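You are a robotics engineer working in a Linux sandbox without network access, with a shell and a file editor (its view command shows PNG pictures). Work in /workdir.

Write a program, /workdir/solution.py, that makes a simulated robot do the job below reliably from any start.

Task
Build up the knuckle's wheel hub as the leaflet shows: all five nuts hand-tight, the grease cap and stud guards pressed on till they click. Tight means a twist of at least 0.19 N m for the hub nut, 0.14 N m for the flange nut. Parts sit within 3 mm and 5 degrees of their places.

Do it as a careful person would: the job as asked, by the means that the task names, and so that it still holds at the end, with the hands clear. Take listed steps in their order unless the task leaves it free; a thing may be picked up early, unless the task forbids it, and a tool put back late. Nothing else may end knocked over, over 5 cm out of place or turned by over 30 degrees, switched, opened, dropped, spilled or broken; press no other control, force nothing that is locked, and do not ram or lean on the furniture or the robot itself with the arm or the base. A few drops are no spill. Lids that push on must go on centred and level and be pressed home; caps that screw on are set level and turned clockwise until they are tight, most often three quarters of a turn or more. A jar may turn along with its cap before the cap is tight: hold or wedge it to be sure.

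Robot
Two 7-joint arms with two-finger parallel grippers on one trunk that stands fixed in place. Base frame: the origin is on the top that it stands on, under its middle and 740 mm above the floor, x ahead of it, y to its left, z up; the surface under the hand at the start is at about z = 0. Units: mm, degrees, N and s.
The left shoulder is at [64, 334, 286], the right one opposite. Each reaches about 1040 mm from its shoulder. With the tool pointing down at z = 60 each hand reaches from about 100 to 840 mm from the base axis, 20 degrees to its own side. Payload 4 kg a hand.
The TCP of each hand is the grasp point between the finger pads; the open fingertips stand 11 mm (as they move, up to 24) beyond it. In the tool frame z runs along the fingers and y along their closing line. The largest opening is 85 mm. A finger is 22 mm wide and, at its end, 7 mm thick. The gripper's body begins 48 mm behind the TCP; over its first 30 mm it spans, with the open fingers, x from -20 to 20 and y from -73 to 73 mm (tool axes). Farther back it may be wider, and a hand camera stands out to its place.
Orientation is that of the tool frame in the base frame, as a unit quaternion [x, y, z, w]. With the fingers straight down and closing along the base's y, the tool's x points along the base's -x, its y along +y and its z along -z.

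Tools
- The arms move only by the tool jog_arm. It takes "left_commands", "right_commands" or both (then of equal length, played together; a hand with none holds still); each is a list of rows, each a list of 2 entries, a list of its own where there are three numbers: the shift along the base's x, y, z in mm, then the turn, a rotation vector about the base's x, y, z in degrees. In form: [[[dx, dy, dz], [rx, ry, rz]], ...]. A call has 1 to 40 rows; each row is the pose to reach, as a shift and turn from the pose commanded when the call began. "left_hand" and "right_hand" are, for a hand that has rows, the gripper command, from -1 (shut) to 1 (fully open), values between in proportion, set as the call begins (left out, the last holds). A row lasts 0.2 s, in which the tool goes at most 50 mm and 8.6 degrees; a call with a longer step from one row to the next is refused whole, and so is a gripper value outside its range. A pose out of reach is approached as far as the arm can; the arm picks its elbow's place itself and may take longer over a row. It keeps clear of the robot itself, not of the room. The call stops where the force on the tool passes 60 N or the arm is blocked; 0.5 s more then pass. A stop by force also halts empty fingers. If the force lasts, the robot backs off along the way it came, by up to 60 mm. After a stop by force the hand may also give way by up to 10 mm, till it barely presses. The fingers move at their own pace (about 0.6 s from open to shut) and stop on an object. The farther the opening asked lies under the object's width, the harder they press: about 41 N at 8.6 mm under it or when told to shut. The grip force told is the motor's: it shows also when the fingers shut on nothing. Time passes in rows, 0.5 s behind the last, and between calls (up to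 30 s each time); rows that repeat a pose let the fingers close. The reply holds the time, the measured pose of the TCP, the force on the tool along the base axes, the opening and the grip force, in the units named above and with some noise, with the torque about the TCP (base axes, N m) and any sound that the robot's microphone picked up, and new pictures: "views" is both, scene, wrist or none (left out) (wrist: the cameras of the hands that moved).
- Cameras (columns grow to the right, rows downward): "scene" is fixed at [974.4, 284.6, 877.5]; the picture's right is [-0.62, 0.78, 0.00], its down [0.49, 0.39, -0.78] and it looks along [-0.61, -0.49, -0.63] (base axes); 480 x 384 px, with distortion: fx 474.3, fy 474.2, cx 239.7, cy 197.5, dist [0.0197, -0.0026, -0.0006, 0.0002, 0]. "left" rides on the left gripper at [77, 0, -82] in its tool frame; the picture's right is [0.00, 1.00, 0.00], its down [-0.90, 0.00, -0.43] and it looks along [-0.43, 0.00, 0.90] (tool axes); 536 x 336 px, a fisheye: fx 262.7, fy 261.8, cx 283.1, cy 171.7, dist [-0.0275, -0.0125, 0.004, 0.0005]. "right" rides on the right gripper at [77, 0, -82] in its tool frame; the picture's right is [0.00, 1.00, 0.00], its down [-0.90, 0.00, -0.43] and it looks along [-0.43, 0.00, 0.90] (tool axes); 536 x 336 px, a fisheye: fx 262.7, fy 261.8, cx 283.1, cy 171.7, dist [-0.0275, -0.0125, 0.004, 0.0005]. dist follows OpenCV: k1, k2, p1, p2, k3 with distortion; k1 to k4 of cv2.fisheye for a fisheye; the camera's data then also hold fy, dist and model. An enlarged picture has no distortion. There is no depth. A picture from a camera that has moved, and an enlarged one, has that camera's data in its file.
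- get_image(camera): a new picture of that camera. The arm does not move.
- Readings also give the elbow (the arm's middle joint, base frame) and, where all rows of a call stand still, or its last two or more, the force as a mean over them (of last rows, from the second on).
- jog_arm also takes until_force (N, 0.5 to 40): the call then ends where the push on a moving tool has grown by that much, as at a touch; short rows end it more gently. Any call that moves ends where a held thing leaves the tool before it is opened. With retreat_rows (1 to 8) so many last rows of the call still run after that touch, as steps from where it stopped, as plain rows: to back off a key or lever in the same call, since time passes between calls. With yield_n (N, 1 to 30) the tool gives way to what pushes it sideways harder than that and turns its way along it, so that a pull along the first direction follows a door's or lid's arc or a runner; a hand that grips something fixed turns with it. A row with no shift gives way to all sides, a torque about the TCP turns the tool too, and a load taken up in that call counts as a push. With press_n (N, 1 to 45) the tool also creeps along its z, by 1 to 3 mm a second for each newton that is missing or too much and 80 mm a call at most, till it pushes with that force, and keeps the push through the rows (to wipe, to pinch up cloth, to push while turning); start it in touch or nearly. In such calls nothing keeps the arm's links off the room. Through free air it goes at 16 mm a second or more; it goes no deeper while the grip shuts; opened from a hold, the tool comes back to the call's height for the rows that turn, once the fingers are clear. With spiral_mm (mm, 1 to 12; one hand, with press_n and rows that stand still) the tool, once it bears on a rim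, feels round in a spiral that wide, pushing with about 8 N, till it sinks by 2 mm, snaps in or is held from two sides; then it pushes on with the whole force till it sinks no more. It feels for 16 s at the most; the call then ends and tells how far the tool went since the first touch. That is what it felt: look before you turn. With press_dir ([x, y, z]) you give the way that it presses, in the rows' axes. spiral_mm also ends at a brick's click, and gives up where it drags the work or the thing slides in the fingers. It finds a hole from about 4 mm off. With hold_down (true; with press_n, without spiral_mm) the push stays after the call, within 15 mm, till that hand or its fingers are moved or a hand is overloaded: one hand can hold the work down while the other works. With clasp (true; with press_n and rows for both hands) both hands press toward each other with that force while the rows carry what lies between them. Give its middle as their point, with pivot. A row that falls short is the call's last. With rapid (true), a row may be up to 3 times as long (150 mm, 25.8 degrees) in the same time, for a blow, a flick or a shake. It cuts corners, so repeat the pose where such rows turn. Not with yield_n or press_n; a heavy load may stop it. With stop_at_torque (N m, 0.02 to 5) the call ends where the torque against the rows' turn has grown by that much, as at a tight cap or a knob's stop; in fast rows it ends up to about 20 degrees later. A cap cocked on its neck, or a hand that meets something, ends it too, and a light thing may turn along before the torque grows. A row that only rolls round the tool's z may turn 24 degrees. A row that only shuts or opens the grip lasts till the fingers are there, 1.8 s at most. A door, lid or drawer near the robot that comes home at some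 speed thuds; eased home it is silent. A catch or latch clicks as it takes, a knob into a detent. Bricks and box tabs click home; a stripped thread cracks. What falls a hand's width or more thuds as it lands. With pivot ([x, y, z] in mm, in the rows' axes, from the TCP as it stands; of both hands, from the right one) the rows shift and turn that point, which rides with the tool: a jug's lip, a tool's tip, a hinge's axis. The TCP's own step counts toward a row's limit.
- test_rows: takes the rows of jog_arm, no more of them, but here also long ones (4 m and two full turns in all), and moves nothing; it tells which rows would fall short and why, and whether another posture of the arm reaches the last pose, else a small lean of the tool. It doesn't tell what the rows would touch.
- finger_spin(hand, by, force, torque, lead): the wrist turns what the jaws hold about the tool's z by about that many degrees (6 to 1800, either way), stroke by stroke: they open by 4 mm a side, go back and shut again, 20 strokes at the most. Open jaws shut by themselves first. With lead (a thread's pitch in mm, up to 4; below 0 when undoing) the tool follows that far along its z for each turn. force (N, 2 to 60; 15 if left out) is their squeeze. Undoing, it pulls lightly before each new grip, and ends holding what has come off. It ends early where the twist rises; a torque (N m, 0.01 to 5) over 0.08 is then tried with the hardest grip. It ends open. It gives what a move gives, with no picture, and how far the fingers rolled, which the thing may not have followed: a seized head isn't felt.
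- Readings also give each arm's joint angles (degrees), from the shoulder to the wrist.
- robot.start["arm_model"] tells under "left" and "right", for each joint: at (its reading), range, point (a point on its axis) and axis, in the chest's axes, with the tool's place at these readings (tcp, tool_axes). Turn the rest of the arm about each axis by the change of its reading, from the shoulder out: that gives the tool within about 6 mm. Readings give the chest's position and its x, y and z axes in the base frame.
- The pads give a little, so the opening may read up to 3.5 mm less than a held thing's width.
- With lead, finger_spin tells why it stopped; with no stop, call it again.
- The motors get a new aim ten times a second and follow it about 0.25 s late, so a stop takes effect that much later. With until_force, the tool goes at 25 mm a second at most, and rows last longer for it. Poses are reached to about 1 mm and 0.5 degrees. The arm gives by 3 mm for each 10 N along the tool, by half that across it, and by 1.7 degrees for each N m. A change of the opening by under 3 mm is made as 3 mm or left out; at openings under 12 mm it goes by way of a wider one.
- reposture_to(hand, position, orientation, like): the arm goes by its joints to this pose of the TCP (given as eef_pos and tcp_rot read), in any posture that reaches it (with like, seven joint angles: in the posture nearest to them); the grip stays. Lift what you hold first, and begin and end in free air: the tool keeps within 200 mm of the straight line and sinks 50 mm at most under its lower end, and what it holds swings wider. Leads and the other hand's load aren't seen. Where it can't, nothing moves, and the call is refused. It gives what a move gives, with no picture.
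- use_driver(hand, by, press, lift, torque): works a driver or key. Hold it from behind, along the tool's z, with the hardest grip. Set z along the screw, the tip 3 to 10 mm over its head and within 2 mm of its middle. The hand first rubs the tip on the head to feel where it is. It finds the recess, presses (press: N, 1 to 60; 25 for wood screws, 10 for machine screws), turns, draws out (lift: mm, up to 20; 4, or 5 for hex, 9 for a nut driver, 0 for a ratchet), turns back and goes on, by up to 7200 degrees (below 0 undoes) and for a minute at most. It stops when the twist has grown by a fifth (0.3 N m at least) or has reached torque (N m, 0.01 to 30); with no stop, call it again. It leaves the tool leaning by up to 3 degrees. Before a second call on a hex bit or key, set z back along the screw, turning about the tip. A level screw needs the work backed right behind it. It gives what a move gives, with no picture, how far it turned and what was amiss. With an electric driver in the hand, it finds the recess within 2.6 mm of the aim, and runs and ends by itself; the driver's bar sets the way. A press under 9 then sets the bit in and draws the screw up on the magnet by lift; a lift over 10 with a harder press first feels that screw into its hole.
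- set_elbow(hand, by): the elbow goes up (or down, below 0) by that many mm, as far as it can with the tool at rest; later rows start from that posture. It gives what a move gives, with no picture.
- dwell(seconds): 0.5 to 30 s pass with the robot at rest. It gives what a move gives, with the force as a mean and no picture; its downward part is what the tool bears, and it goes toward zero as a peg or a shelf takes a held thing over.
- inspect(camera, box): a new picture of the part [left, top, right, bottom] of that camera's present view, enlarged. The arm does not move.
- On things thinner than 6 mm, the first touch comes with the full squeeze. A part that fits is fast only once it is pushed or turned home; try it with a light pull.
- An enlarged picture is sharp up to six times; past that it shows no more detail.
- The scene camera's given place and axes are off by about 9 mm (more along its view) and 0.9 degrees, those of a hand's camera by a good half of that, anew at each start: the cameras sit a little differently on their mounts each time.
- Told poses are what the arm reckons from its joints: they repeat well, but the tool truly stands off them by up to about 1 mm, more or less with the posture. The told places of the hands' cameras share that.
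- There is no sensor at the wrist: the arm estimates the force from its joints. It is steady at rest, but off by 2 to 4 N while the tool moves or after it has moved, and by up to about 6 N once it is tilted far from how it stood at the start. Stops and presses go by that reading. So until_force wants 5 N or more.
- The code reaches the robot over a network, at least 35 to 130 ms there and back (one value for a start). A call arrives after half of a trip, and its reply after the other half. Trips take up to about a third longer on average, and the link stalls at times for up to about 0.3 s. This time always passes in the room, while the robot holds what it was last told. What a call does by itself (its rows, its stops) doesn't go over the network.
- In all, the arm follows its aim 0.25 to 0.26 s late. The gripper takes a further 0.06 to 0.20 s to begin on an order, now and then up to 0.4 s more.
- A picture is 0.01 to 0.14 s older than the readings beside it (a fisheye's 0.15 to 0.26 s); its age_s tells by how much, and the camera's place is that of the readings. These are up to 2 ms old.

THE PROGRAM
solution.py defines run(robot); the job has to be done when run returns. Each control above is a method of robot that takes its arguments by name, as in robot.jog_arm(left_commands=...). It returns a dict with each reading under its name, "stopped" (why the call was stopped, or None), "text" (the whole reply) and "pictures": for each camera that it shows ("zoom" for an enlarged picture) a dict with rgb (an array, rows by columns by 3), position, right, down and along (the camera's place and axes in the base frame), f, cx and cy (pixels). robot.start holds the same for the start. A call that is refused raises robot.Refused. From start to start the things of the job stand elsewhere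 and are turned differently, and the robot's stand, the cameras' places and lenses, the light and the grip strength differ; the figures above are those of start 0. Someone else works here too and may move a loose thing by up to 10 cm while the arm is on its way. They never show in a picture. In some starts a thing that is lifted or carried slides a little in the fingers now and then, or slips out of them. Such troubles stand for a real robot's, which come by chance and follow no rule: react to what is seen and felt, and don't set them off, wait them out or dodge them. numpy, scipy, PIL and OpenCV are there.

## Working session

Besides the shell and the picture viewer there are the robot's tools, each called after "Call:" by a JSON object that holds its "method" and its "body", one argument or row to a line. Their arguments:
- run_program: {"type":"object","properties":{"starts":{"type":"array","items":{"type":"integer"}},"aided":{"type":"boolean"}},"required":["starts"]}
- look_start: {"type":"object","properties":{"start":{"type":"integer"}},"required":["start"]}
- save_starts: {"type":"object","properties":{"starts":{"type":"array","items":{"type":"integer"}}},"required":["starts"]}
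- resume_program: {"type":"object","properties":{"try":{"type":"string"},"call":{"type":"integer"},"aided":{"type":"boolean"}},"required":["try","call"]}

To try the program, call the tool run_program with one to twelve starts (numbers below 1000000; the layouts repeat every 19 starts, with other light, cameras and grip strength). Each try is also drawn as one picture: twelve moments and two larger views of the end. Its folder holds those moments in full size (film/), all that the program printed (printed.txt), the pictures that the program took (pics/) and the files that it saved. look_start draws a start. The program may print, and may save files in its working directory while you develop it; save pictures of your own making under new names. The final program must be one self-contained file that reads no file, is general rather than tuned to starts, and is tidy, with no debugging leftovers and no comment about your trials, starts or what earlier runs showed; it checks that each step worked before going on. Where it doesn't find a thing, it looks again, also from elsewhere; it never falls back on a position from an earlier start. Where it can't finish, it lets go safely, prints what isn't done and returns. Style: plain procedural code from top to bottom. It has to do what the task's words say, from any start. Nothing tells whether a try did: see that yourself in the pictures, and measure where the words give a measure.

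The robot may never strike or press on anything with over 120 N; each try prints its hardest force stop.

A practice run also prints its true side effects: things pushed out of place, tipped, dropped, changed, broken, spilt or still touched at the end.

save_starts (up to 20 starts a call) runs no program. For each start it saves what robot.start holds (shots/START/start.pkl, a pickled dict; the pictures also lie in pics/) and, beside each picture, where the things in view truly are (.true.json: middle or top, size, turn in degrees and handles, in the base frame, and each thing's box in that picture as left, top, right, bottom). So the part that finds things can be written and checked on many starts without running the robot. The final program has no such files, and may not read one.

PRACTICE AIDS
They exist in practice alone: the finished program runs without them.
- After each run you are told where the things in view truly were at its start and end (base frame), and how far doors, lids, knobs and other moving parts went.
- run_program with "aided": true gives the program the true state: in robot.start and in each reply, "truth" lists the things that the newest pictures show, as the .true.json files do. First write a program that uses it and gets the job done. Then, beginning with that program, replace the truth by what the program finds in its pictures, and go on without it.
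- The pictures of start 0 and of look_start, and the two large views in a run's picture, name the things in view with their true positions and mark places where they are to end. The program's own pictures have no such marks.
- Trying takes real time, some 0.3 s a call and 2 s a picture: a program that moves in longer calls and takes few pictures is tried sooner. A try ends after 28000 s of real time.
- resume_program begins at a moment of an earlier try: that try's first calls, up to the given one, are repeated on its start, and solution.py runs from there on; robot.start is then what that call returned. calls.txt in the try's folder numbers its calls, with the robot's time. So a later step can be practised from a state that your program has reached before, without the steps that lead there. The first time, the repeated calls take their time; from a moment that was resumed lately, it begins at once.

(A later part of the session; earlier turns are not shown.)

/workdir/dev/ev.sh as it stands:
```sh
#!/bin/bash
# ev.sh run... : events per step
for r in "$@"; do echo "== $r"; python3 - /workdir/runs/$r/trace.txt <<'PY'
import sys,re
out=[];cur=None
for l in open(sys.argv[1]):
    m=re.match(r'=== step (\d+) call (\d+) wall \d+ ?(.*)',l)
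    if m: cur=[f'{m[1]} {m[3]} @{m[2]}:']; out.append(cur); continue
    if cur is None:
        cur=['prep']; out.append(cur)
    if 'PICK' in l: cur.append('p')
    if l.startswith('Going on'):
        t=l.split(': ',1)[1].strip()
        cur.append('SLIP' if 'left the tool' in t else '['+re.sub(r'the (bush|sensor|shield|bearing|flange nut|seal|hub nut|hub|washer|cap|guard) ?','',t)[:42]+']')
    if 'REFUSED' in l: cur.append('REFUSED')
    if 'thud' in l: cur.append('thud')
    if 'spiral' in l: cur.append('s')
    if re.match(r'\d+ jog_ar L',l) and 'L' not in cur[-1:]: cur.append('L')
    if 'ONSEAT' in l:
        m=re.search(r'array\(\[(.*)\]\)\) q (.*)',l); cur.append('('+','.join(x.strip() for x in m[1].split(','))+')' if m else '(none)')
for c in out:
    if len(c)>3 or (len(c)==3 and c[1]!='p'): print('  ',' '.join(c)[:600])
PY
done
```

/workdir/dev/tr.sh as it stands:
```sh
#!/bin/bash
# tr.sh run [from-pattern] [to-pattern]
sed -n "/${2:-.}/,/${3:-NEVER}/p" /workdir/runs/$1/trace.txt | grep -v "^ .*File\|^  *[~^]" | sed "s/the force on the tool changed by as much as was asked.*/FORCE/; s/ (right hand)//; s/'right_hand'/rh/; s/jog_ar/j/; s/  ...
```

Call:
{"method": "run_program", "body": {
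  "starts": [76,95,69,65,66,59,68,63,67,73,74,75],
  "aided": true
}}

```text
start 76: the program ran to its end; ended at 2336 s after 730 calls; force stops 0; side effects: none; picture: runs/026_start76/film.png
truly, at the start (base frame, mm): splash shield middle [198.0, -703.0, 8.0], turned -178.0 degrees; bearing unit middle [407.0, -584.0, 24.0], turned 10.0 degrees; grease seal middle [415.0, -385.0, 4.0], turned -122.0 degrees; wheel hub middle [144.0, -14.0, 38.0], turned 0.0 degrees; hub washer middle [215.0, 85.0, 14.0], turned 90.0 degrees; guide bush middle [215.0, -68.0, 13.0], turned 42.0 degrees; guide bush middle [430.0, -90.0, 15.0], turned 27.0 degrees; speed sensor middle [233.0, -256.0, 29.0], turned 48.0 degrees; flange nut middle [410.0, 57.0, 7.0], turned -166.0 degrees; flange nut middle [65.0, 47.0, 7.0], turned -114.0 degrees; flange nut middle [283.0, 83.0, 7.0], turned 135.0 degrees; flange nut middle [229.0, 162.0, 7.0], turned -125.0 degrees; hub nut middle [91.0, -177.0, 7.0], turned 164.0 degrees; grease cap middle [166.0, 154.0, 12.0], turned 96.0 degrees; stud guard middle [406.0, -228.0, 13.0], turned 37.0 degrees; stud guard middle [384.0, -97.0, 13.0], turned -113.0 degrees
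truly, at the end (base frame, mm): splash shield middle [300.0, -316.0, 237.0], turned 90.0 degrees; bearing unit middle [315.0, -300.0, 231.0], turned 90.0 degrees; grease seal middle [315.0, -300.0, 255.0], turned -109.0 degrees; wheel hub middle [315.0, -300.0, 250.0], turned -90.0 degrees; hub washer middle [315.0, -300.0, 277.0], turned 30.0 degrees; guide bush middle [405.0, -362.0, 220.0], turned 28.0 degrees; guide bush middle [405.0, -234.0, 220.0], turned 15.0 degrees; speed sensor middle [274.0, -213.0, 237.0], turned 149.0 degrees; flange nut middle [279.0, -343.0, 243.0], turned 137.0 degrees; flange nut middle [351.0, -257.0, 243.0], turned 101.0 degrees; flange nut middle [279.0, -257.0, 243.0], turned 71.0 degrees; flange nut middle [351.0, -343.0, 243.0], turned 118.0 degrees; hub nut middle [315.0, -300.0, 285.0], turned -19.0 degrees; grease cap middle [315.0, -300.0, 289.0], turned 21.0 degrees; stud guard middle [350.0, -335.0, 278.0], turned 104.0 degrees; stud guard middle [281.0, -335.0, 278.0], turned -131.0 degrees
finished at 2334.9 wall 3194

start 95: the program ran to its end; ended at 2367 s after 739 calls; force stops 0; side effects: none; picture: runs/026_start95/film.png
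truly, at the start (base frame, mm): splash shield middle [198.0, -703.0, 8.0], turned -178.0 degrees; bearing unit middle [407.0, -584.0, 24.0], turned 10.0 degrees; grease seal middle [415.0, -385.0, 4.0], turned -122.0 degrees; wheel hub middle [144.0, -14.0, 38.0], turned 0.0 degrees; hub washer middle [215.0, 85.0, 14.0], turned 90.0 degrees; guide bush middle [215.0, -68.0, 13.0], turned 42.0 degrees; guide bush middle [430.0, -90.0, 15.0], turned 27.0 degrees; speed sensor middle [233.0, -256.0, 29.0], turned 48.0 degrees; flange nut middle [410.0, 57.0, 7.0], turned -166.0 degrees; flange nut middle [65.0, 47.0, 7.0], turned -114.0 degrees; flange nut middle [283.0, 83.0, 7.0], turned 135.0 degrees; flange nut middle [229.0, 162.0, 7.0], turned -125.0 degrees; hub nut middle [91.0, -177.0, 7.0], turned 164.0 degrees; grease cap middle [166.0, 154.0, 12.0], turned 96.0 degrees; stud guard middle [406.0, -228.0, 13.0], turned 37.0 degrees; stud guard middle [384.0, -97.0, 13.0], turned -113.0 degrees
truly, at the end (base frame, mm): splash shield middle [300.0, -316.0, 237.0], turned 90.0 degrees; bearing unit middle [315.0, -300.0, 231.0], turned 90.0 degrees; grease seal middle [315.0, -300.0, 255.0], turned -108.0 degrees; wheel hub middle [315.0, -300.0, 250.0], turned -90.0 degrees; hub washer middle [315.0, -300.0, 277.0], turned 29.0 degrees; guide bush middle [405.0, -362.0, 220.0], turned 74.0 degrees; guide bush middle [405.0, -234.0, 220.0], turned 12.0 degrees; speed sensor middle [274.0, -213.0, 237.0], turned 149.0 degrees; flange nut middle [351.0, -343.0, 243.0], turned 132.0 degrees; flange nut middle [351.0, -257.0, 243.0], turned -177.0 degrees; flange nut middle [279.0, -257.0, 243.0], turned 57.0 degrees; flange nut middle [279.0, -343.0, 243.0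], turned 151.0 degrees; hub nut middle [315.0, -300.0, 285.0], turned 106.0 degrees; grease cap middle [315.0, -300.0, 288.0], turned 21.0 degrees; stud guard middle [350.0, -335.0, 278.0], turned 3.0 degrees; stud guard middle [280.0, -335.0, 278.0], turned 98.0 degrees
finished at 2366.1 wall 3212

start 69: the program ran to its end; ended at 2304 s after 738 calls; force stops 0; side effects: none; picture: runs/026_start69/film.png
truly, at the start (base frame, mm): splash shield middle [225.0, -552.0, 8.0], turned 124.0 degrees; bearing unit middle [431.0, -491.0, 24.0], turned 41.0 degrees; grease seal middle [444.0, -682.0, 4.0], turned 132.0 degrees; wheel hub middle [219.0, 34.0, 34.0], turned 108.0 degrees; hub washer middle [215.0, 85.0, 14.0], turned 90.0 degrees; guide bush middle [354.0, -136.0, 15.0], turned 124.0 degrees; guide bush middle [144.0, 149.0, 15.0], turned -73.0 degrees; speed sensor middle [205.0, -283.0, 29.0], turned -10.0 degrees; flange nut middle [154.0, -113.0, 7.0], turned -106.0 degrees; flange nut middle [346.0, 178.0, 7.0], turned 4.0 degrees; flange nut middle [431.0, -367.0, 7.0], turned 138.0 degrees; flange nut middle [468.0, -273.0, 7.0], turned -92.0 degrees; hub nut middle [399.0, 77.0, 7.0], turned 106.0 degrees; grease cap middle [480.0, -108.0, 12.0], turned -148.0 degrees; stud guard middle [455.0, -196.0, 13.0], turned 44.0 degrees; stud guard middle [394.0, -185.0, 13.0], turned 124.0 degrees
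truly, at the end (base frame, mm): splash shield middle [299.0, -315.0, 237.0], turned 90.0 degrees; bearing unit middle [315.0, -300.0, 231.0], turned 90.0 degrees; grease seal middle [316.0, -300.0, 255.0], turned 176.0 degrees; wheel hub middle [315.0, -300.0, 250.0], turned 80.0 degrees; hub washer middle [315.0, -300.0, 277.0], turned 29.0 degrees; guide bush middle [405.0, -234.0, 220.0], turned 108.0 degrees; guide bush middle [405.0, -362.0, 220.0], turned -163.0 degrees; speed sensor middle [274.0, -213.0, 237.0], turned -96.0 degrees; flange nut middle [351.0, -257.0, 243.0], turned 157.0 degrees; flange nut middle [351.0, -343.0, 243.0], turned -77.0 degrees; flange nut middle [279.0, -257.0, 243.0], turned -167.0 degrees; flange nut middle [279.0, -343.0, 243.0], turned -132.0 degrees; hub nut middle [315.0, -300.0, 285.0], turned 41.0 degrees; grease cap middle [315.0, -300.0, 288.0], turned -177.0 degrees; stud guard middle [355.0, -272.0, 278.0], turned 61.0 degrees; stud guard middle [343.0, -340.0, 278.0], turned 65.0 degrees
finished at 2302.8 wall 2998

start 65: the program ran to its end; ended at 2226 s after 687 calls; force stops 0; side effects: none; picture: runs/026_start65/film.png
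truly, at the start (base frame, mm): splash shield middle [173.0, -528.0, 8.0], turned 146.0 degrees; bearing unit middle [433.0, -414.0, 24.0], turned -72.0 degrees; grease seal middle [447.0, -559.0, 4.0], turned -64.0 degrees; wheel hub middle [263.0, -30.0, 38.0], turned -52.0 degrees; hub washer middle [215.0, 135.0, 14.0], turned 90.0 degrees; guide bush middle [293.0, 166.0, 15.0], turned -140.0 degrees; guide bush middle [381.0, 142.0, 15.0], turned -5.0 degrees; speed sensor middle [183.0, -275.0, 29.0], turned -55.0 degrees; flange nut middle [391.0, 42.0, 7.0], turned 24.0 degrees; flange nut middle [469.0, -208.0, 7.0], turned -61.0 degrees; flange nut middle [459.0, -138.0, 7.0], turned -115.0 degrees; flange nut middle [470.0, 134.0, 7.0], turned -114.0 degrees; hub nut middle [97.0, 236.0, 7.0], turned 171.0 degrees; grease cap middle [381.0, 254.0, 12.0], turned -72.0 degrees; stud guard middle [56.0, -101.0, 13.0], turned -89.0 degrees; stud guard middle [450.0, 10.0, 13.0], turned -96.0 degrees
truly, at the end (base frame, mm): splash shield middle [300.0, -265.0, 237.0], turned 90.0 degrees; bearing unit middle [315.0, -250.0, 231.0], turned -91.0 degrees; grease seal middle [316.0, -250.0, 255.0], turned -22.0 degrees; wheel hub middle [315.0, -250.0, 250.0], turned -90.0 degrees; hub washer middle [315.0, -249.0, 277.0], turned 37.0 degrees; guide bush middle [405.0, -184.0, 220.0], turned 175.0 degrees; guide bush middle [405.0, -312.0, 220.0], turned -76.0 degrees; speed sensor middle [274.0, -163.0, 237.0], turned 138.0 degrees; flange nut middle [279.0, -293.0, 243.0], turned -31.0 degrees; flange nut middle [279.0, -207.0, 243.0], turned -153.0 degrees; flange nut middle [351.0, -207.0, 243.0], turned -71.0 degrees; flange nut middle [351.0,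 -293.0, 243.0], turned 179.0 degrees; hub nut middle [315.0, -250.0, 285.0], turned 71.0 degrees; grease cap middle [315.0, -250.0, 288.0], turned -129.0 degrees; stud guard middle [280.0, -215.0, 278.0], turned -127.0 degrees; stud guard middle [280.0, -285.0, 278.0], turned -129.0 degrees
finished at 2224.5 wall 2978

start 66: the program ran to its end; ended at 373 s after 177 calls; force stops 0; side effects: none; picture: runs/026_start66/film.png
truly, at the start (base frame, mm): splash shield middle [159.0, -603.0, 8.0], turned -69.0 degrees; bearing unit middle [438.0, -487.0, 24.0], turned 114.0 degrees; grease seal middle [407.0, -620.0, 4.0], turned -104.0 degrees; wheel hub middle [226.0, -140.0, 36.0], turned 22.0 degrees; hub washer middle [215.0, 85.0, 14.0], turned 90.0 degrees; guide bush middle [475.0, -77.0, 15.0], turned 52.0 degrees; guide bush middle [57.0, -239.0, 15.0], turned -178.0 degrees; speed sensor middle [173.0, -221.0, 29.0], turned -165.0 degrees; flange nut middle [403.0, 5.0, 7.0], turned 91.0 degrees; flange nut middle [25.0, -141.0, 7.0], turned 38.0 degrees; flange nut middle [414.0, -274.0, 7.0], turned -102.0 degrees; flange nut middle [425.0, -53.0, 7.0], turned 155.0 degrees; hub nut middle [302.0, 193.0, 7.0], turned -173.0 degrees; grease cap middle [307.0, 89.0, 12.0], turned -57.0 degrees; stud guard middle [388.0, 126.0, 13.0], turned 44.0 degrees; stud guard middle [431.0, -233.0, 13.0], turned -82.0 degrees
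truly, at the end (base frame, mm): splash shield middle [298.0, -316.0, 245.0], turned 90.0 degrees; bearing unit middle [438.0, -487.0, 24.0], turned 114.0 degrees; grease seal middle [407.0, -620.0, 4.0], turned -104.0 degrees; wheel hub middle [226.0, -140.0, 36.0], turned 22.0 degrees; hub washer middle [215.0, 85.0, 14.0], turned 90.0 degrees; guide bush middle [405.0, -234.0, 220.0], turned 38.0 degrees; guide bush middle [405.0, -362.0, 220.0], turned 49.0 degrees; speed sensor middle [274.0, -213.0, 237.0], turned 66.0 degrees; flange nut middle [403.0, 5.0, 7.0], turned 91.0 degrees; flange nut middle [25.0, -141.0, 7.0], turned 38.0 degrees; flange nut middle [414.0, -274.0, 7.0], turned -102.0 degrees; flange nut middle [425.0, -53.0, 7.0], turned 155.0 degrees; hub nut middle [302.0, 193.0, 7.0], turned -173.0 degrees; grease cap middle [307.0, 89.0, 12.0], turned -57.0 degrees; stud guard middle [388.0, 126.0, 13.0], turned 44.0 degrees; stud guard middle [431.0, -233.0, 13.0], turned -82.0 degrees
^^
  File "solution.py", line 1663, in install
    raise RuntimeError(f'the {kind} could not be fitted')
RuntimeError: the shield could not be fitted

failed in step shield 341.1

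start 59: the program ran to its end; ended at 2063 s after 786 calls; force stops 0; side effects: kh hub on the floor; picture: runs/026_start59/film.png
truly, at the start (base frame, mm): splash shield middle [217.0, -626.0, 8.0], turned -30.0 degrees; bearing unit middle [310.0, -400.0, 24.0], turned -60.0 degrees; grease seal middle [396.0, -636.0, 4.0], turned -118.0 degrees; wheel hub middle [233.0, -56.0, 38.0], turned 175.0 degrees; hub washer middle [215.0, 185.0, 14.0], turned 90.0 degrees; guide bush middle [471.0, -332.0, 15.0], turned 17.0 degrees; guide bush middle [479.0, -217.0, 15.0], turned 103.0 degrees; speed sensor middle [224.0, 87.0, 8.0], turned -6.0 degrees; flange nut middle [324.0, 204.0, 7.0], turned 96.0 degrees; flange nut middle [147.0, 56.0, 7.0], turned -140.0 degrees; flange nut middle [394.0, -24.0, 7.0], turned 12.0 degrees; flange nut middle [443.0, 19.0, 7.0], turned -72.0 degrees; hub nut middle [48.0, 82.0, 7.0], turned -22.0 degrees; grease cap middle [84.0, -101.0, 12.0], turned 161.0 degrees; stud guard middle [455.0, 103.0, 13.0], turned 42.0 degrees; stud guard middle [431.0, -72.0, 13.0], turned -147.0 degrees
truly, at the end (base frame, mm): splash shield middle [299.0, -215.0, 237.0], turned 90.0 degrees; bearing unit middle [315.0, -200.0, 231.0], turned -89.0 degrees; grease seal middle [314.0, -201.0, 255.0], turned -44.0 degrees; wheel hub middle [1283.0, 2429.0, -706.0], turned 133.0 degrees; hub washer middle [215.0, 185.0, 14.0], turned 90.0 degrees; guide bush middle [405.0, -134.0, 220.0], turned 49.0 degrees; guide bush middle [405.0, -262.0, 220.0], turned 105.0 degrees; speed sensor middle [274.0, -113.0, 237.0], turned -66.0 degrees; flange nut middle [279.0, -243.0, 243.0], turned 29.0 degrees; flange nut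 middle [351.0, -157.0, 243.0], turned -170.0 degrees; flange nut middle [279.0, -157.0, 243.0], turned -82.0 degrees; flange nut middle [351.0, -243.0, 243.0], turned -125.0 degrees; hub nut middle [48.0, 82.0, 7.0], turned -22.0 degrees; grease cap middle [84.0, -101.0, 12.0], turned 161.0 degrees; stud guard middle [455.0, 103.0, 13.0], turned 42.0 degrees; stud guard middle [431.0, -72.0, 13.0], turned -147.0 degrees
^^^^^
  File "solution.py", line 1663, in install
    raise RuntimeError(f'the {kind} could not be fitted')
RuntimeError: the hub could not be fitted

failed in step hub 2061.3

start 68: the program ran to its end; ended at 1416 s after 380 calls; force stops 0; side effects: none; picture: runs/026_start68/film.png
truly, at the start (base frame, mm): splash shield middle [178.0, -582.0, 8.0], turned -83.0 degrees; bearing unit middle [375.0, -564.0, 24.0], turned -172.0 degrees; grease seal middle [416.0, -712.0, 4.0], turned -168.0 degrees; wheel hub middle [273.0, -127.0, 36.0], turned 49.0 degrees; hub washer middle [215.0, 85.0, 14.0], turned 90.0 degrees; guide bush middle [475.0, -37.0, 15.0], turned 87.0 degrees; guide bush middle [384.0, 8.0, 15.0], turned -15.0 degrees; speed sensor middle [267.0, -20.0, 8.0], turned 153.0 degrees; flange nut middle [105.0, -89.0, 7.0], turned 52.0 degrees; flange nut middle [365.0, 242.0, 7.0], turned 62.0 degrees; flange nut middle [288.0, 152.0, 7.0], turned -128.0 degrees; flange nut middle [286.0, 41.0, 7.0], turned 126.0 degrees; hub nut middle [195.0, 170.0, 7.0], turned -158.0 degrees; grease cap middle [412.0, 78.0, 12.0], turned -25.0 degrees; stud guard middle [459.0, -166.0, 13.0], turned -147.0 degrees; stud guard middle [421.0, -257.0, 13.0], turned -73.0 degrees
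truly, at the end (base frame, mm): splash shield middle [300.0, -317.0, 237.0], turned 90.0 degrees; bearing unit middle [315.0, -300.0, 231.0], turned -91.0 degrees; grease seal middle [315.0, -300.0, 255.0], turned -109.0 degrees; wheel hub middle [272.0, -127.0, 36.0], turned 49.0 degrees; hub washer middle [215.0, 85.0, 14.0], turned 90.0 degrees; guide bush middle [405.0, -362.0, 220.0], turned 40.0 degrees; guide bush middle [405.0, -234.0, 220.0], turned -47.0 degrees; speed sensor middle [274.0, -213.0, 237.0], turned 17.0 degrees; flange nut middle [351.0, -257.0, 243.0], turned -9.0 degrees; flange nut middle [351.0, -343.0, 243.0], turned -48.0 degrees; flange nut middle [279.0, -343.0, 243.0], turned 151.0 degrees; flange nut middle [279.0, -257.0, 243.0], turned 71.0 degrees; hub nut middle [195.0, 170.0, 7.0], turned -158.0 degrees; grease cap middle [412.0, 78.0, 12.0], turned -25.0 degrees; stud guard middle [459.0, -166.0, 13.0], turned -147.0 degrees; stud guard middle [421.0, -257.0, 13.0], turned -73.0 degrees
^^^^^
  File "solution.py", line 1663, in install
    raise RuntimeError(f'the {kind} could not be fitted')
RuntimeError: the hub could not be fitted

failed in step hub 1413.6

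start 63: the program ran to its end; ended at 1386 s after 392 calls; force stops 0; side effects: none; picture: runs/026_start63/film.png
truly, at the start (base frame, mm): splash shield middle [217.0, -703.0, 8.0], turned -74.0 degrees; bearing unit middle [419.0, -533.0, 24.0], turned 117.0 degrees; grease seal middle [466.0, -700.0, 4.0], turned 128.0 degrees; wheel hub middle [215.0, -65.0, 42.0], turned 90.0 degrees; hub washer middle [215.0, 85.0, 14.0], turned 90.0 degrees; guide bush middle [91.0, -11.0, 15.0], turned -142.0 degrees; guide bush middle [423.0, -285.0, 15.0], turned -59.0 degrees; speed sensor middle [130.0, -127.0, 19.0], turned 178.0 degrees; flange nut middle [180.0, -163.0, 7.0], turned 113.0 degrees; flange nut middle [354.0, 168.0, 7.0], turned 26.0 degrees; flange nut middle [434.0, -232.0, 7.0], turned -117.0 degrees; flange nut middle [496.0, -240.0, 7.0], turned -155.0 degrees; hub nut middle [414.0, 115.0, 7.0], turned -122.0 degrees; grease cap middle [408.0, -44.0, 12.0], turned 21.0 degrees; stud guard middle [442.0, -369.0, 13.0], turned 137.0 degrees; stud guard middle [459.0, -164.0, 13.0], turned -102.0 degrees
truly, at the end (base frame, mm): splash shield middle [299.0, -315.0, 237.0], turned 90.0 degrees; bearing unit middle [315.0, -300.0, 231.0], turned 90.0 degrees; grease seal middle [466.0, -700.0, 4.0], turned 128.0 degrees; wheel hub middle [215.0, -65.0, 42.0], turned 90.0 degrees; hub washer middle [215.0, 85.0, 14.0], turned 90.0 degrees; guide bush middle [405.0, -362.0, 220.0], turned 143.0 degrees; guide bush middle [405.0, -234.0, 220.0], turned -30.0 degrees; speed sensor middle [275.0, -213.0, 237.0], turned 97.0 degrees; flange nut middle [241.0, -121.0, 7.0], turned 83.0 degrees; flange nut middle [279.0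, -343.0, 243.0], turned -30.0 degrees; flange nut middle [351.0, -257.0, 243.0], turned -130.0 degrees; flange nut middle [279.0, -257.0, 243.0], turned 179.0 degrees; hub nut middle [414.0, 115.0, 7.0], turned -122.0 degrees; grease cap middle [408.0, -44.0, 12.0], turned 21.0 degrees; stud guard middle [442.0, -369.0, 13.0], turned 137.0 degrees; stud guard middle [459.0, -164.0, 13.0], turned -102.0 degrees
 File "solution.py", line 1663, in install
    raise RuntimeError(f'the {kind} could not be fitted')
RuntimeError: the flange nut could not be fitted

failed in step flange nut 1375.6

start 67: the program ran to its end; ended at 1910 s after 567 calls; force stops 0; side effects: none; picture: runs/026_start67/film.png
truly, at the start (base frame, mm): splash shield middle [220.0, -582.0, 8.0], turned 29.0 degrees; bearing unit middle [421.0, -583.0, 24.0], turned 146.0 degrees; grease seal middle [263.0, -753.0, 4.0], turned 73.0 degrees; wheel hub middle [163.0, -148.0, 38.0], turned -6.0 degrees; hub washer middle [215.0, 85.0, 14.0], turned 90.0 degrees; guide bush middle [270.0, 35.0, 15.0], turned 25.0 degrees; guide bush middle [458.0, 30.0, 15.0], turned -90.0 degrees; speed sensor middle [211.0, 52.0, 19.0], turned 73.0 degrees; flange nut middle [70.0, -87.0, 7.0], turned -137.0 degrees; flange nut middle [287.0, -54.0, 7.0], turned 28.0 degrees; flange nut middle [396.0, 14.0, 7.0], turned 155.0 degrees; flange nut middle [461.0, -291.0, 7.0], turned 53.0 degrees; hub nut middle [320.0, 223.0, 7.0], turned 129.0 degrees; grease cap middle [420.0, -142.0, 12.0], turned -161.0 degrees; stud guard middle [378.0, 238.0, 13.0], turned 75.0 degrees; stud guard middle [297.0, 100.0, 13.0], turned 67.0 degrees
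truly, at the end (base frame, mm): splash shield middle [299.0, -315.0, 237.0], turned 90.0 degrees; bearing unit middle [315.0, -300.0, 231.0], turned -90.0 degrees; grease seal middle [315.0, -300.0, 255.0], turned 148.0 degrees; wheel hub middle [315.0, -300.0, 250.0], turned -90.0 degrees; hub washer middle [315.0, -300.0, 277.0], turned 30.0 degrees; guide bush middle [405.0, -234.0, 220.0], turned -17.0 degrees; guide bush middle [405.0, -362.0, 220.0], turned -135.0 degrees; speed sensor middle [274.0, -213.0, 237.0], turned 113.0 degrees; flange nut middle [279.0, -343.0, 243.0], turned 132.0 degrees; flange nut middle [351.0, -257.0, 243.0], turned 6.0 degrees; flange nut middle [351.0, -343.0, 243.0], turned 72.0 degrees; flange nut middle [279.0, -257.0, 243.0], turned 60.0 degrees; hub nut middle [315.0, -300.0, 285.0], turned 56.0 degrees; grease cap middle [315.0, -300.0, 288.0], turned -176.0 degrees; stud guard middle [280.0, -335.0, 278.0], turned 14.0 degrees; stud guard middle [280.0, -265.0, 278.0], turned -34.0 degrees
finished at 1908.7 wall 2555

start 73: the program ran to its end; ended at 2402 s after 777 calls; force stops 0; side effects: none; picture: runs/026_start73/film.png
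truly, at the start (base frame, mm): splash shield middle [260.0, -685.0, 8.0], turned -95.0 degrees; bearing unit middle [407.0, -507.0, 24.0], turned 156.0 degrees; grease seal middle [436.0, -731.0, 4.0], turned 146.0 degrees; wheel hub middle [339.0, 187.0, 38.0], turned -108.0 degrees; hub washer middle [215.0, 85.0, 14.0], turned 90.0 degrees; guide bush middle [387.0, -84.0, 15.0], turned 91.0 degrees; guide bush middle [91.0, -59.0, 15.0], turned -142.0 degrees; speed sensor middle [200.0, 124.0, 19.0], turned -53.0 degrees; flange nut middle [347.0, 68.0, 7.0], turned -57.0 degrees; flange nut middle [159.0, -165.0, 7.0], turned -104.0 degrees; flange nut middle [374.0, -24.0, 7.0], turned 91.0 degrees; flange nut middle [431.0, -203.0, 7.0], turned -100.0 degrees; hub nut middle [143.0, -71.0, 7.0], turned -148.0 degrees; grease cap middle [251.0, -150.0, 12.0], turned -71.0 degrees; stud guard middle [477.0, -93.0, 13.0], turned 27.0 degrees; stud guard middle [448.0, -259.0, 13.0], turned -1.0 degrees
truly, at the end (base frame, mm): splash shield middle [300.0, -317.0, 237.0], turned 90.0 degrees; bearing unit middle [315.0, -300.0, 231.0], turned -89.0 degrees; grease seal middle [315.0, -300.0, 255.0], turned -154.0 degrees; wheel hub middle [315.0, -300.0, 250.0], turned 0.0 degrees; hub washer middle [316.0, -300.0, 277.0], turned 30.0 degrees; guide bush middle [405.0, -234.0, 220.0], turned 74.0 degrees; guide bush middle [405.0, -362.0, 220.0], turned 11.0 degrees; speed sensor middle [274.0, -213.0, 237.0], turned -29.0 degrees; flange nut middle [279.0, -343.0, 243.0], turned -132.0 degrees; flange nut middle [351.0, -343.0, 243.0], turned 148.0 degrees; flange nut middle [279.0, -257.0, 243.0], turned 42.0 degrees; flange nut middle [351.0, -257.0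, 243.0], turned -131.0 degrees; hub nut middle [315.0, -300.0, 285.0], turned 133.0 degrees; grease cap middle [315.0, -300.0, 288.0], turned -85.0 degrees; stud guard middle [350.0, -335.0, 278.0], turned 33.0 degrees; stud guard middle [350.0, -265.0, 278.0], turned 29.0 degrees
finished at 2400.3 wall 3137

start 74: the program ran to its end; ended at 2126 s after 637 calls; force stops 0; side effects: none; picture: runs/026_start74/film.png
truly, at the start (base frame, mm): splash shield middle [193.0, -532.0, 8.0], turned 71.0 degrees; bearing unit middle [407.0, -520.0, 24.0], turned 20.0 degrees; grease seal middle [404.0, -687.0, 4.0], turned -125.0 degrees; wheel hub middle [145.0, 49.0, 38.0], turned 19.0 degrees; hub washer middle [215.0, 135.0, 14.0], turned 90.0 degrees; guide bush middle [101.0, -40.0, 15.0], turned 60.0 degrees; guide bush middle [180.0, -51.0, 15.0], turned -29.0 degrees; speed sensor middle [222.0, -75.0, 19.0], turned -49.0 degrees; flange nut middle [458.0, -86.0, 7.0], turned -158.0 degrees; flange nut middle [475.0, -270.0, 7.0], turned 136.0 degrees; flange nut middle [367.0, 107.0, 7.0], turned 113.0 degrees; flange nut middle [404.0, -202.0, 7.0], turned -133.0 degrees; hub nut middle [129.0, 184.0, 7.0], turned 112.0 degrees; grease cap middle [286.0, 261.0, 12.0], turned 146.0 degrees; stud guard middle [395.0, -47.0, 13.0], turned -81.0 degrees; stud guard middle [259.0, -61.0, 13.0], turned 180.0 degrees
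truly, at the end (base frame, mm): splash shield middle [299.0, -265.0, 237.0], turned 90.0 degrees; bearing unit middle [315.0, -250.0, 231.0], turned 89.0 degrees; grease seal middle [316.0, -250.0, 255.0], turned -64.0 degrees; wheel hub middle [315.0, -250.0, 250.0], turned 0.0 degrees; hub washer middle [315.0, -250.0, 277.0], turned 30.0 degrees; guide bush middle [405.0, -312.0, 220.0], turned 168.0 degrees; guide bush middle [405.0, -184.0, 220.0], turned -76.0 degrees; speed sensor middle [274.0, -163.0, 237.0], turned 6.0 degrees; flange nut middle [279.0, -207.0, 243.0], turned -152.0 degrees; flange nut middle [351.0, -207.0, 243.0], turned 127.0 degrees; flange nut middle [351.0, -293.0, 243.0], turned 43.0 degrees; flange nut middle [279.0, -293.0, 243.0], turned 138.0 degrees; hub nut middle [315.0, -250.0, 285.0], turned 25.0 degrees; grease cap middle [315.0, -250.0, 288.0], turned 86.0 degrees; stud guard middle [350.0, -215.0, 278.0], turned -73.0 degrees; stud guard middle [281.0, -216.0, 278.0], turned 136.0 degrees
finished at 2125.0 wall 2712

start 75: the program ran to its end; ended at 2063 s after 603 calls; force stops 0; side effects: none; picture: runs/026_start75/film.png
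truly, at the start (base frame, mm): splash shield middle [246.0, -597.0, 8.0], turned -180.0 degrees; bearing unit middle [412.0, -616.0, 24.0], turned -169.0 degrees; grease seal middle [433.0, -471.0, 4.0], turned 35.0 degrees; wheel hub middle [81.0, -125.0, 38.0], turned -73.0 degrees; hub washer middle [215.0, 85.0, 14.0], turned 90.0 degrees; guide bush middle [282.0, 16.0, 15.0], turned -24.0 degrees; guide bush middle [171.0, 17.0, 15.0], turned -124.0 degrees; speed sensor middle [283.0, -36.0, 19.0], turned -68.0 degrees; flange nut middle [457.0, -329.0, 7.0], turned 135.0 degrees; flange nut middle [379.0, -46.0, 7.0], turned 167.0 degrees; flange nut middle [462.0, -248.0, 7.0], turned -121.0 degrees; flange nut middle [379.0, -161.0, 7.0], turned 75.0 degrees; hub nut middle [111.0, 58.0, 7.0], turned 141.0 degrees; grease cap middle [319.0, 132.0, 12.0], turned 112.0 degrees; stud guard middle [445.0, -134.0, 13.0], turned 149.0 degrees; stud guard middle [265.0, -166.0, 13.0], turned 111.0 degrees
truly, at the end (base frame, mm): splash shield middle [299.0, -316.0, 237.0], turned 90.0 degrees; bearing unit middle [315.0, -300.0, 231.0], turned -90.0 degrees; grease seal middle [315.0, -300.0, 255.0], turned 65.0 degrees; wheel hub middle [315.0, -300.0, 250.0], turned 180.0 degrees; hub washer middle [315.0, -299.0, 277.0], turned 30.0 degrees; guide bush middle [405.0, -362.0, 220.0], turned -81.0 degrees; guide bush middle [405.0, -234.0, 220.0], turned 175.0 degrees; speed sensor middle [274.0, -213.0, 237.0], turned -133.0 degrees; flange nut middle [279.0, -257.0, 243.0], turned 118.0 degrees; flange nut middle [351.0, -343.0, 243.0], turned 105.0 degrees; flange nut middle [279.0, -343.0, 243.0], turned 138.0 degrees; flange nut middle [351.0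, -257.0, 243.0], turned 48.0 degrees; hub nut middle [315.0, -300.0, 285.0], turned 42.0 degrees; grease cap middle [315.0, -300.0, 288.0], turned 52.0 degrees; stud guard middle [281.0, -265.0, 278.0], turned 121.0 degrees; stud guard middle [350.0, -334.0, 278.0], turned 109.0 degrees
finished at 2061.6 wall 2653
```

```bash
cd /workdir; dev/ev.sh $(cd runs; ls -d 026_*) | cut -c1-420
```

```text
== 026_start59
   2 sensor @105: p s (-0.6,2.,4.6)
   3 shield @131: p s (2.1,1.1,0.3)
   5 flange nut @179: p s (11.,0.1,1.5) (-0.8,1.2,0.6)
   6 flange nut @214: p s (10.5,0.1,1.4) (-1.1,1.2,1.4)
   7 flange nut @248: p s (10.4,0.8,1.2) (-0.1,1.,1.)
   8 flange nut @284: p s (10.4,0.8,1.2) (-2.2,1.3,2.4)
   10 hub @340: p SLIP thud (none) p [is no longer where it was] (none) [no hub is to be seen] (none) [no hub is to be seen] (none) [no hub is to be seen] (none) [no hub is to be seen]
== 026_start63
   2 sensor @110: p s (-0.5,2.2,4.6)
   5 flange nut @179: p s (10.2,0.3,1.1) (1.6,0.3,1.2)
   6 flange nut @213: p s (9.8,0.4,0.9) (-1.6,1.4,0.8)
   7 flange nut @249: p [is no longer where it was] p s (9.7,0.3,0.7) (0.3,0.2,0.8)
   8 flange nut @287: p SLIP (none) (none) [there is no way to grasp ] (none) (none) [there is no way to grasp ] (none) (none) [there is no way to grasp ] (none) (none) p [is not in the fingers] (none) [there is no way to grasp ]
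== 026_start65
   0 bush @68: p s s s [does not go onto its seat] (none) p (1.4,0.6,0.7)
   1 bush @129: p thud SLIP (none) p [is no longer where it was] (none) p [is no longer where it was] (none) p s s s [does not go onto its seat] (none) p [is no longer where it was] (none) p (1.1,0.7,0.7)
   4 bearing @294: p [is no longer where it was] p (-1.,0.5,0.4)
   5 flange nut @318: p s (9.6,0.9,1.1) (2.2,0.3,1.4)
   6 flange nut @355: p s (10.3,0.6,1.5) (-0.9,1.6,0.9)
   7 flange nut @391: p s (9.7,0.9,1.2) (0.8,0.5,1.3)
   8 flange nut @425: p s (9.9,1.4,1.4) (1.7,0.3,1.)
   12 hub nut @522: p s (8.5,2.5,1.4) (-1.5,1.9,1.5)
   13 cap @557: (0.2,0.8,0.2) p (-1.1,0.7,0.8)
   14 guard @584: p s (1.5,1.4,0.9)
   16 guard @631: p s (1.7,1.4,3.)
   17 guard @658: p s (0.6,0.5,2.7)
== 026_start66
   2 sensor @111: p s (-0.9,3.2,4.4)
   3 shield @138: p s s s [does not go onto its seat] [there is no room to set down] [there is no room to set down] [there is no room to set down] [there is no room to set down] [there is no room to set down] [there is no room to set down] [there is no room to set down] [there is no room to set down] [there is no room to set down] [there is no room to set down] [there is no room to set down] [there is no room to set 
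== 026_start67
   0 bush @69: p s (0.7,0.5,0.7)
   2 sensor @111: p s (0.1,2.,4.6)
   3 shield @135: p [does not sit in the fingers as it should] (none) p (1.7,0.8,0.3)
   4 bearing @180: p s (-0.1,0.6,0.8)
   5 flange nut @204: p s (8.5,0.5,1.4) (1.3,0.1,0.8)
   6 flange nut @237: p s (10.9,0.7,1.2) (-2.1,1.5,0.6)
   7 flange nut @273: p s (9.8,0.1,1.2) (-2.2,1.2,2.6)
   8 flange nut @310: p s (9.9,0.1,0.8) (-2.3,1.7,0.9)
   12 hub nut @406: p s (6.6,1.4,0.3) (-0.8,1.4,0.4)
   13 cap @441: (0.5,0.1,0.1) p (-0.7,0.3,0.5)
   14 guard @467: p s (1.8,0.3,2.7)
   17 guard @539: p s (0.5,1.,2.5)
== 026_start68
   2 sensor @107: p p (-0.7,2.2,4.5)
   3 shield @145: p s (1.9,0.8,0.1)
   5 flange nut @199: p s (12.1,0.8,1.3) (1.,0.3,1.1)
   6 flange nut @232: p s (10.5,0.2,1.2) (-1.5,1.9,0.9)
   7 flange nut @265: p s (10.,0.1,1.) (1.,0.5,1.4)
   8 flange nut @302: p s (9.4,0.5,0.9) (-2.4,1.4,0.7)
   10 hub @358: L [there is no room to set down] [there is no room to set down] [there is no room to set down] [there is no room to set down] [there is no room to set down] [there is no room to set down] [there is no room to set down] [there is no room to set down] [there is no room to set down] [there is no room to set down] [there is no room to set down] [there is no room to set down] [there is no room to set down]
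== 026_start69
   2 sensor @111: p [is not in the fingers] [there is no way to grasp ] L p [is no longer where it was] p (-0.6,2.4,4.8)
   5 flange nut @230: p s (10.2,0.9,0.7) (0.1,0.7,0.9)
   6 flange nut @264: p s (10.6,0.1,1.2) (-2.9,1.7,0.4)
   7 flange nut @301: p s (9.7,0.5,0.9) (-2.1,1.8,0.5)
   8 flange nut @337: p s (9.6,0.7,0.8) (-3.,1.6,0.5)
   10 hub @391: p SLIP (1.2,0.7,0.3)
   11 washer @408: p [is not in the fingers] p [is not in the fingers] p (-0.2,0.7,0.7)
   12 hub nut @509: p s (7.7,2.,0.4) (-1.1,2.2,1.9)
   13 cap @542: (0.9,1.,0.2) p (-0.6,0.7,0.5)
   14 guard @567: p p s s s [does not go onto its seat] (none) p s (0.7,1.4,2.7)
   16 guard @679: p s (0.5,0.6,2.5)
   17 guard @703: p [is no longer where it was] p [is no longer where it was] p (0.3,0.5,2.3)
== 026_start73
   1 bush @89: p SLIP (none) p [does not lie as it seemed] (none) (none) L (none) p (1.1,0.3,0.8)
   2 sensor @170: p s (-0.4,1.7,4.6)
   3 shield @193: p s (1.3,0.4,0.3)
   5 flange nut @249: p s (9.2,0.5,0.8) (1.5,0.2,0.9)
   6 flange nut @284: p [is not in the fingers] p s (9.8,0.3,0.6) (-2.1,0.7,0.7)
   7 flange nut @331: p s (10.,0.6,0.6) (-1.6,1.3,0.5)
   8 flange nut @365: p s (8.8,0.1,0.6) (0.6,1.7,0.9)
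   10 hub @422: p thud SLIP (none) p SLIP (none) (none) L (none) p SLIP (none) p [is no longer where it was] (none) p (0.9,0.2,0.2)
   12 hub nut @579: p s (6.6,1.3,0.1) (-0.5,0.6,1.5)
   13 cap @614: (1.7,0.3,0.1) p (-1.,0.3,0.6)
   14 guard @639: p s (0.7,0.4,2.6)
   15 guard @663: p s (1.9,0.6,2.5)
   16 guard @687: p s s s [does not go onto its seat] (none) p s (0.9,0.9,2.6)
== 026_start74
   0 bush @68: p [is not in the fingers] p (0.7,0.5,0.6)
   1 bush @100: L SLIP L p [is no longer where it was] p (0.2,1.8,1.)
   2 sensor @194: p s (-0.8,2.4,4.5)
   5 flange nut @260: p thud SLIP (none) p s (10.1,0.9,1.) (-1.9,2.2,0.8)
   6 flange nut @314: p [is no longer where it was] p s (10.9,0.6,1.) (-0.6,2.3,0.9)
   7 flange nut @352: p s (10.7,1.2,1.1) (-1.5,2.1,0.4)
   8 flange nut @387: p s (10.4,0.3,1.1) (-1.4,0.8,0.7)
   12 hub nut @485: p s (9.5,2.9,0.5) (-0.7,2.8,2.1)
   13 cap @519: (0.9,1.4,0.3) p (-0.3,0.8,0.5)
   17 guard @612: p s (-0.4,2.3,2.8)
== 026_start75
   2 sensor @108: p s (-0.1,2.2,4.9)
   3 shield @132: p [is not in the fingers] p SLIP (none) p (1.6,0.3,0.4)
   4 bearing @201: p SLIP SLIP p (-0.1,0.6,0.5)
   5 flange nut @235: p s (9.3,0.3,0.5) (1.6,0.4,0.7)
   6 flange nut @268: p s (10.,0.1,0.8) (-1.8,0.7,1.1)
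   7 flange nut @302: p s (10.5,0.4,0.9) (-1.3,1.1,0.5)
   8 flange nut @338: p s (9.7,0.8,0.8) (-2.4,1.,0.8)
   12 hub nut @433: p s (7.6,1.2,0.5) (-2.9,1.9,1.9)
   13 cap @468: (0.7,0.8,0.1) p (-0.8,0.6,0.5)
   14 guard @494: p s (1.7,0.8,2.5)
   15 guard @520: p s (1.5,0.5,2.5)
   16 guard @544: p p (1.3,0.6,2.4)
== 026_start76
   1 bush @88: p s (0.8,0.3,0.6)
   2 sensor @134: L p [is no longer where it was] p s (-0.1,2.5,4.7)
   5 flange nut @237: p s (9.5,0.6,0.5) (-0.1,1.3,1.1)
   6 flange nut @272: p s (9.7,0.6,1.) (-1.6,1.2,0.7)
   7 flange nut @305: p s (10.7,0.6,1.5) (-1.3,1.6,0.3)
   8 flange nut @338: p s (9.2,1.7,0.5) (0.3,0.1,0.7)
   11 washer @413: p (5.6,1.9,1.1) p [is not in the fingers] (-0.7,1.,1.)
   12 hub nut @445: p SLIP (none) p s (8.1,2.5,0.8) (-0.6,2.1,0.9)
   13 cap @501: (0.5,0.6,0.) p (-0.1,0.3,0.4)
   14 guard @527: p p (1.3,0.8,2.4)
   16 guard @588: p s (0.2,0.1,3.9)
   17 guard @614: p s s s [does not go onto its seat] (none) p (none) p (none) p s (1.,0.6,2.4)
== 026_start95
   1 bush @89: p s (2.,0.9,0.8)
   2 sensor @139: L p s (-0.1,2.5,4.6)
   3 shield @187: p s s s [does not go onto its seat] (none) p s (1.6,0.6,0.2)
   5 flange nut @293: p s (9.4,1.2,1.6) (1.2,0.,1.)
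   6 flange nut @326: p s (11.,0.5,0.9) (-0.7,2.4,0.3)
   7 flange nut @361: p s (10.7,0.1,1.3) (-1.9,1.2,0.5)
   8 flange nut @398: p s (10.,0.6,1.) (-2.1,1.9,0.2)
   12 hub nut @490: p s (8.3,1.7,1.2) (-1.2,1.7,1.6)
   13 cap @526: (1.3,0.3,0.2) p (0.6,1.4,0.6)
   14 guard @551: p p (0.3,1.1,2.5)
   15 guard @593: p s (0.8,1.3,2.5)
   16 guard @618: p s s s [does not go onto its seat] (none) p [is no longer where it was] (none) p (0.8,1.,2.5)
   17 guard @698: p p (0.3,1.2,2.3)
```

```bash
cd /workdir; dev/tr.sh 026_start66 "=== step 3" | cut -c1-175 | head -60
```

```text
=== step 3 call 138 wall 414 shield
139 j 3 t271 [322.3 -213. 430.2] F [-0.6 0. -0.2] op 24.8 0 q3 11 
 PICK shield [149.9 -622.3 1.] yaw -69.6 axis [0.1 0.] tilt 0 slant 10 askew 10
140 repost 0 t275 [358.4 -406.3 430.4] F [-0.6 -0.3 1.3] op 24.8 0 q3 18 
141 repost 0 t278 [258.8 -591.7 430.] F [-0.3 -1.8 0.6] op 24.8 0 q3 5 
142 j 16 {rh: -0.69} t282 [227.2 -559.8 121.2] F [-0.6 -1.2 1.4] op 12.8 0 q3 1 
143 look
 NEW rack [-1.3 -652.1 -0.4] tilt 0 s 1.35
144 j 5 t285 [220.5 -555.1 50.] F [-0.6 0.4 0.1] op 12.8 0 q3 2 
145 j 3 {'until_force': 14} t287 [220.2 -555.1 31.3] F [-0.2 -0.6 0.2] op 12.8 0 q3 2 
146 j 1 {rh: -1.0} t288 [220.3 -555.1 31.3] F [-0.1 -0.3 0.5] op 3.2 28 q3 2 
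147 j 3 t289 [220.4 -554.4 60.8] F [-0.7 0. -2.9] op 3.2 28 q3 2 
148 look
 INHAND shield shift [0.8 -0.6 1.7] turn [0.8 0.1 -0.5] rel [-164.4 -322.2 29.4] yaw -69.7 axis [-0.7 -0.4] q 0.78
149 j 10 t292 [225.3 -458. 212.9] F [-0.4 -1.5 -2.9] op 3.2 28 q3 -8 
150 j 6 t294 [224.1 -356.2 321.4] F [-0.4 -1.1 -1.4] op 3.2 28 q3 -20 
151 j 7 t296 [225.7 -339.3 340.7] F [-0.1 -0.7 -2.2] op 3.2 27 q3 -15 
152 j 7 t299 [224.7 -339.1 329.7] F [-1.5 -1.8 -0.9] op 3.2 28 q3 -9 
153 look
 TRUTH splash shield [300.0, -316.0, 306.0] 90.0 1 [297.0, 315.0]
 INHAND shield shift [0.2 -0.3 0.6] turn [0.8 -0. 0.2] rel [-0.7 0.3 298.9] yaw 89.9 axis [0.7 0.2] q 0.76
154 j 2 t300 [225.6 -339.6 329.4] F [-1.3 -0.9 -1.3] op 3.2 28 q3 -9 
155 j 19 {'until_force': 10} t304 [224.1 -339.1 276.6] F [-0.9 -0.8 -0.8] op 3.2 27 q3 -11 stopped in row 16: FORCE
156 look
 TRUTH splash shield [300.0, -316.0, 255.0] 90.0 4 [240.0, 271.0]
 INHAND shield shift [-1.5 0.5 -0.7] turn [-0.3 -3.5 0.1] rel [0.1 -0.5 248.] yaw 89.8 axis [-1.8 3.2] q 0.69
157 j 2 {'press_n': 12, 'spiral_mm': 4, 'press_dir': [-0.0, -0.0, -1.0]} t310 [221.8 -340. 252.1] F [-1.8 -1.3 2.5] op 3.2 28 q3 -8 the right tool went since the first touch: 
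158 j 2 {'until_force': 10} t311 [221.4 -339.9 251.6] F [-0.8 -1.9 1.8] op 3.2 28 q3 -7 stopped in row 2: FORCE
159 look
 TRUTH splash shield [298.0, -317.0, 241.0] 90.0 9 [217.0, 265.0]
 INHAND shield shift [-0.6 0.6 -4.3] turn [-0.8 0.4 0.] rel [-0.3 -1.1 236.8] yaw 89.2 axis [-7.2 0.1] q 0.41
160 j 5 t313 [221.8 -340.2 313.3] F [-0.1 -1.6 -1.4] op 3.2 28 q3 -6 
161 look
 TRUTH splash shield [299.0, -317.0, 299.0] 90.0 5 [281.0, 316.0]
 INHAND shield shift [1.9 -0.8 3.3] turn [0.5 1.8 -0.1] rel [-1. -0.5 293.5] yaw 89.4 axis [-5.3 -0.9] q 0.76
162 j 3 t315 [226. -340.7 328.7] F [0.1 -1.3 -0.8] op 3.2 28 q3 -7 
163 j 19 {'until_force': 10} t319 [225. -340.1 275.4] F [-1. -0.2 -1.1] op 3.2 28 q3 -8 stopped in row 16: FORCE
164 look
 TRUTH splash shield [300.0, -317.0, 254.0] 90.0 1 [243.0, 265.0]
 INHAND shield shift [-0.8 0.1 -0.3] turn [-0.1 -1.4 0.3] rel [0.2 -0.8 247.1] yaw 89.4 axis [-0.8 1.2] q 0.68
165 j 2 {'press_n': 12, 'spiral_mm': 4, 'press_dir': [-0.0, -0.0, -1.0]} t324 [223.1 -340.6 252.6] F [-1.1 -0.6 3.4] op 3.2 28 q3 -6 the right tool went since the first touch:
166 j 2 {'until_force': 10} t325 [222.9 -340.7 251.9] F [-2.4 -1.8 3.2] op 3.2 28 q3 -6 stopped in row 2: FORCE
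167 look
 TRUTH splash shield [299.0, -317.0, 240.0] 90.0 7 [218.0, 262.0]
 INHAND shield shift [-0.8 0.5 -4.2] turn [-0.6 0.2 -0.2] rel [0.2 -1.2 235.5] yaw 89.4 axis [-5.2 -0.8] q 0.43
168 j 5 t328 [222.8 -341.1 315.1] F [0.6 -0.8 -1.7] op 3.2 28 q3 -5 
169 look
 TRUTH splash shield [299.0, -318.0, 298.0] 89.0 4 [283.0, 313.0]
 INHAND shield shift [1.6 -0.7 3.7] turn [0.7 0.9 -0.2] rel [-0.8 -1.2 293.4] yaw 89.3 axis [-3.6 -1.1] q 0.76
170 j 2 t329 [226. -340.6 327.8] F [-0.2 -1.6 -1.6] op 3.2 28 q3 -6 
171 j 19 {'until_force': 10} t333 [224.8 -340.3 276.5] F [-1.1 -1.2 -1.2] op 3.2 28 q3 -8 stopped in row 16: FORCE
172 look
 TRUTH splash shield [300.0, -317.0, 256.0] 90.0 1 [245.0, 267.0]
 INHAND shield shift [-0.8 0.2 -0.6] turn [-0.2 -1. 0.1] rel [-0.3 -0.5 249.3] yaw 89.9 axis [-0.9 1.] q 0.69
173 j 2 {'press_n': 12, 'spiral_mm': 4, 'press_dir': [-0.0, -0.0, -1.0]} t338 [222.8 -341. 251.4] F [-2.5 -1.6 3.2] op 3.2 28 q3 -4 the right tool went since the first touch: 
174 j 2 {'until_force': 10} t339 [222.5 -341. 251.] F [-1.5 -1.4 1.3] op 3.2 29 q3 -4 stopped in row 2: FORCE
175 look
 TRUTH splash shield [298.0, -317.0, 240.0] 90.0 8 [218.0, 263.0]
 INHAND shield shift [-0.8 0.6 -3.5] turn [-1. -0.1 -0.1] rel [-0.3 -0.8 236.6] yaw 90.0 axis [-6.6 -1.7] q 0.55
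176 j 5 t341 [222.1 -341.2 313.2] F [0.1 -2.1 -1.] op 3.2 28 q3 -3 
```

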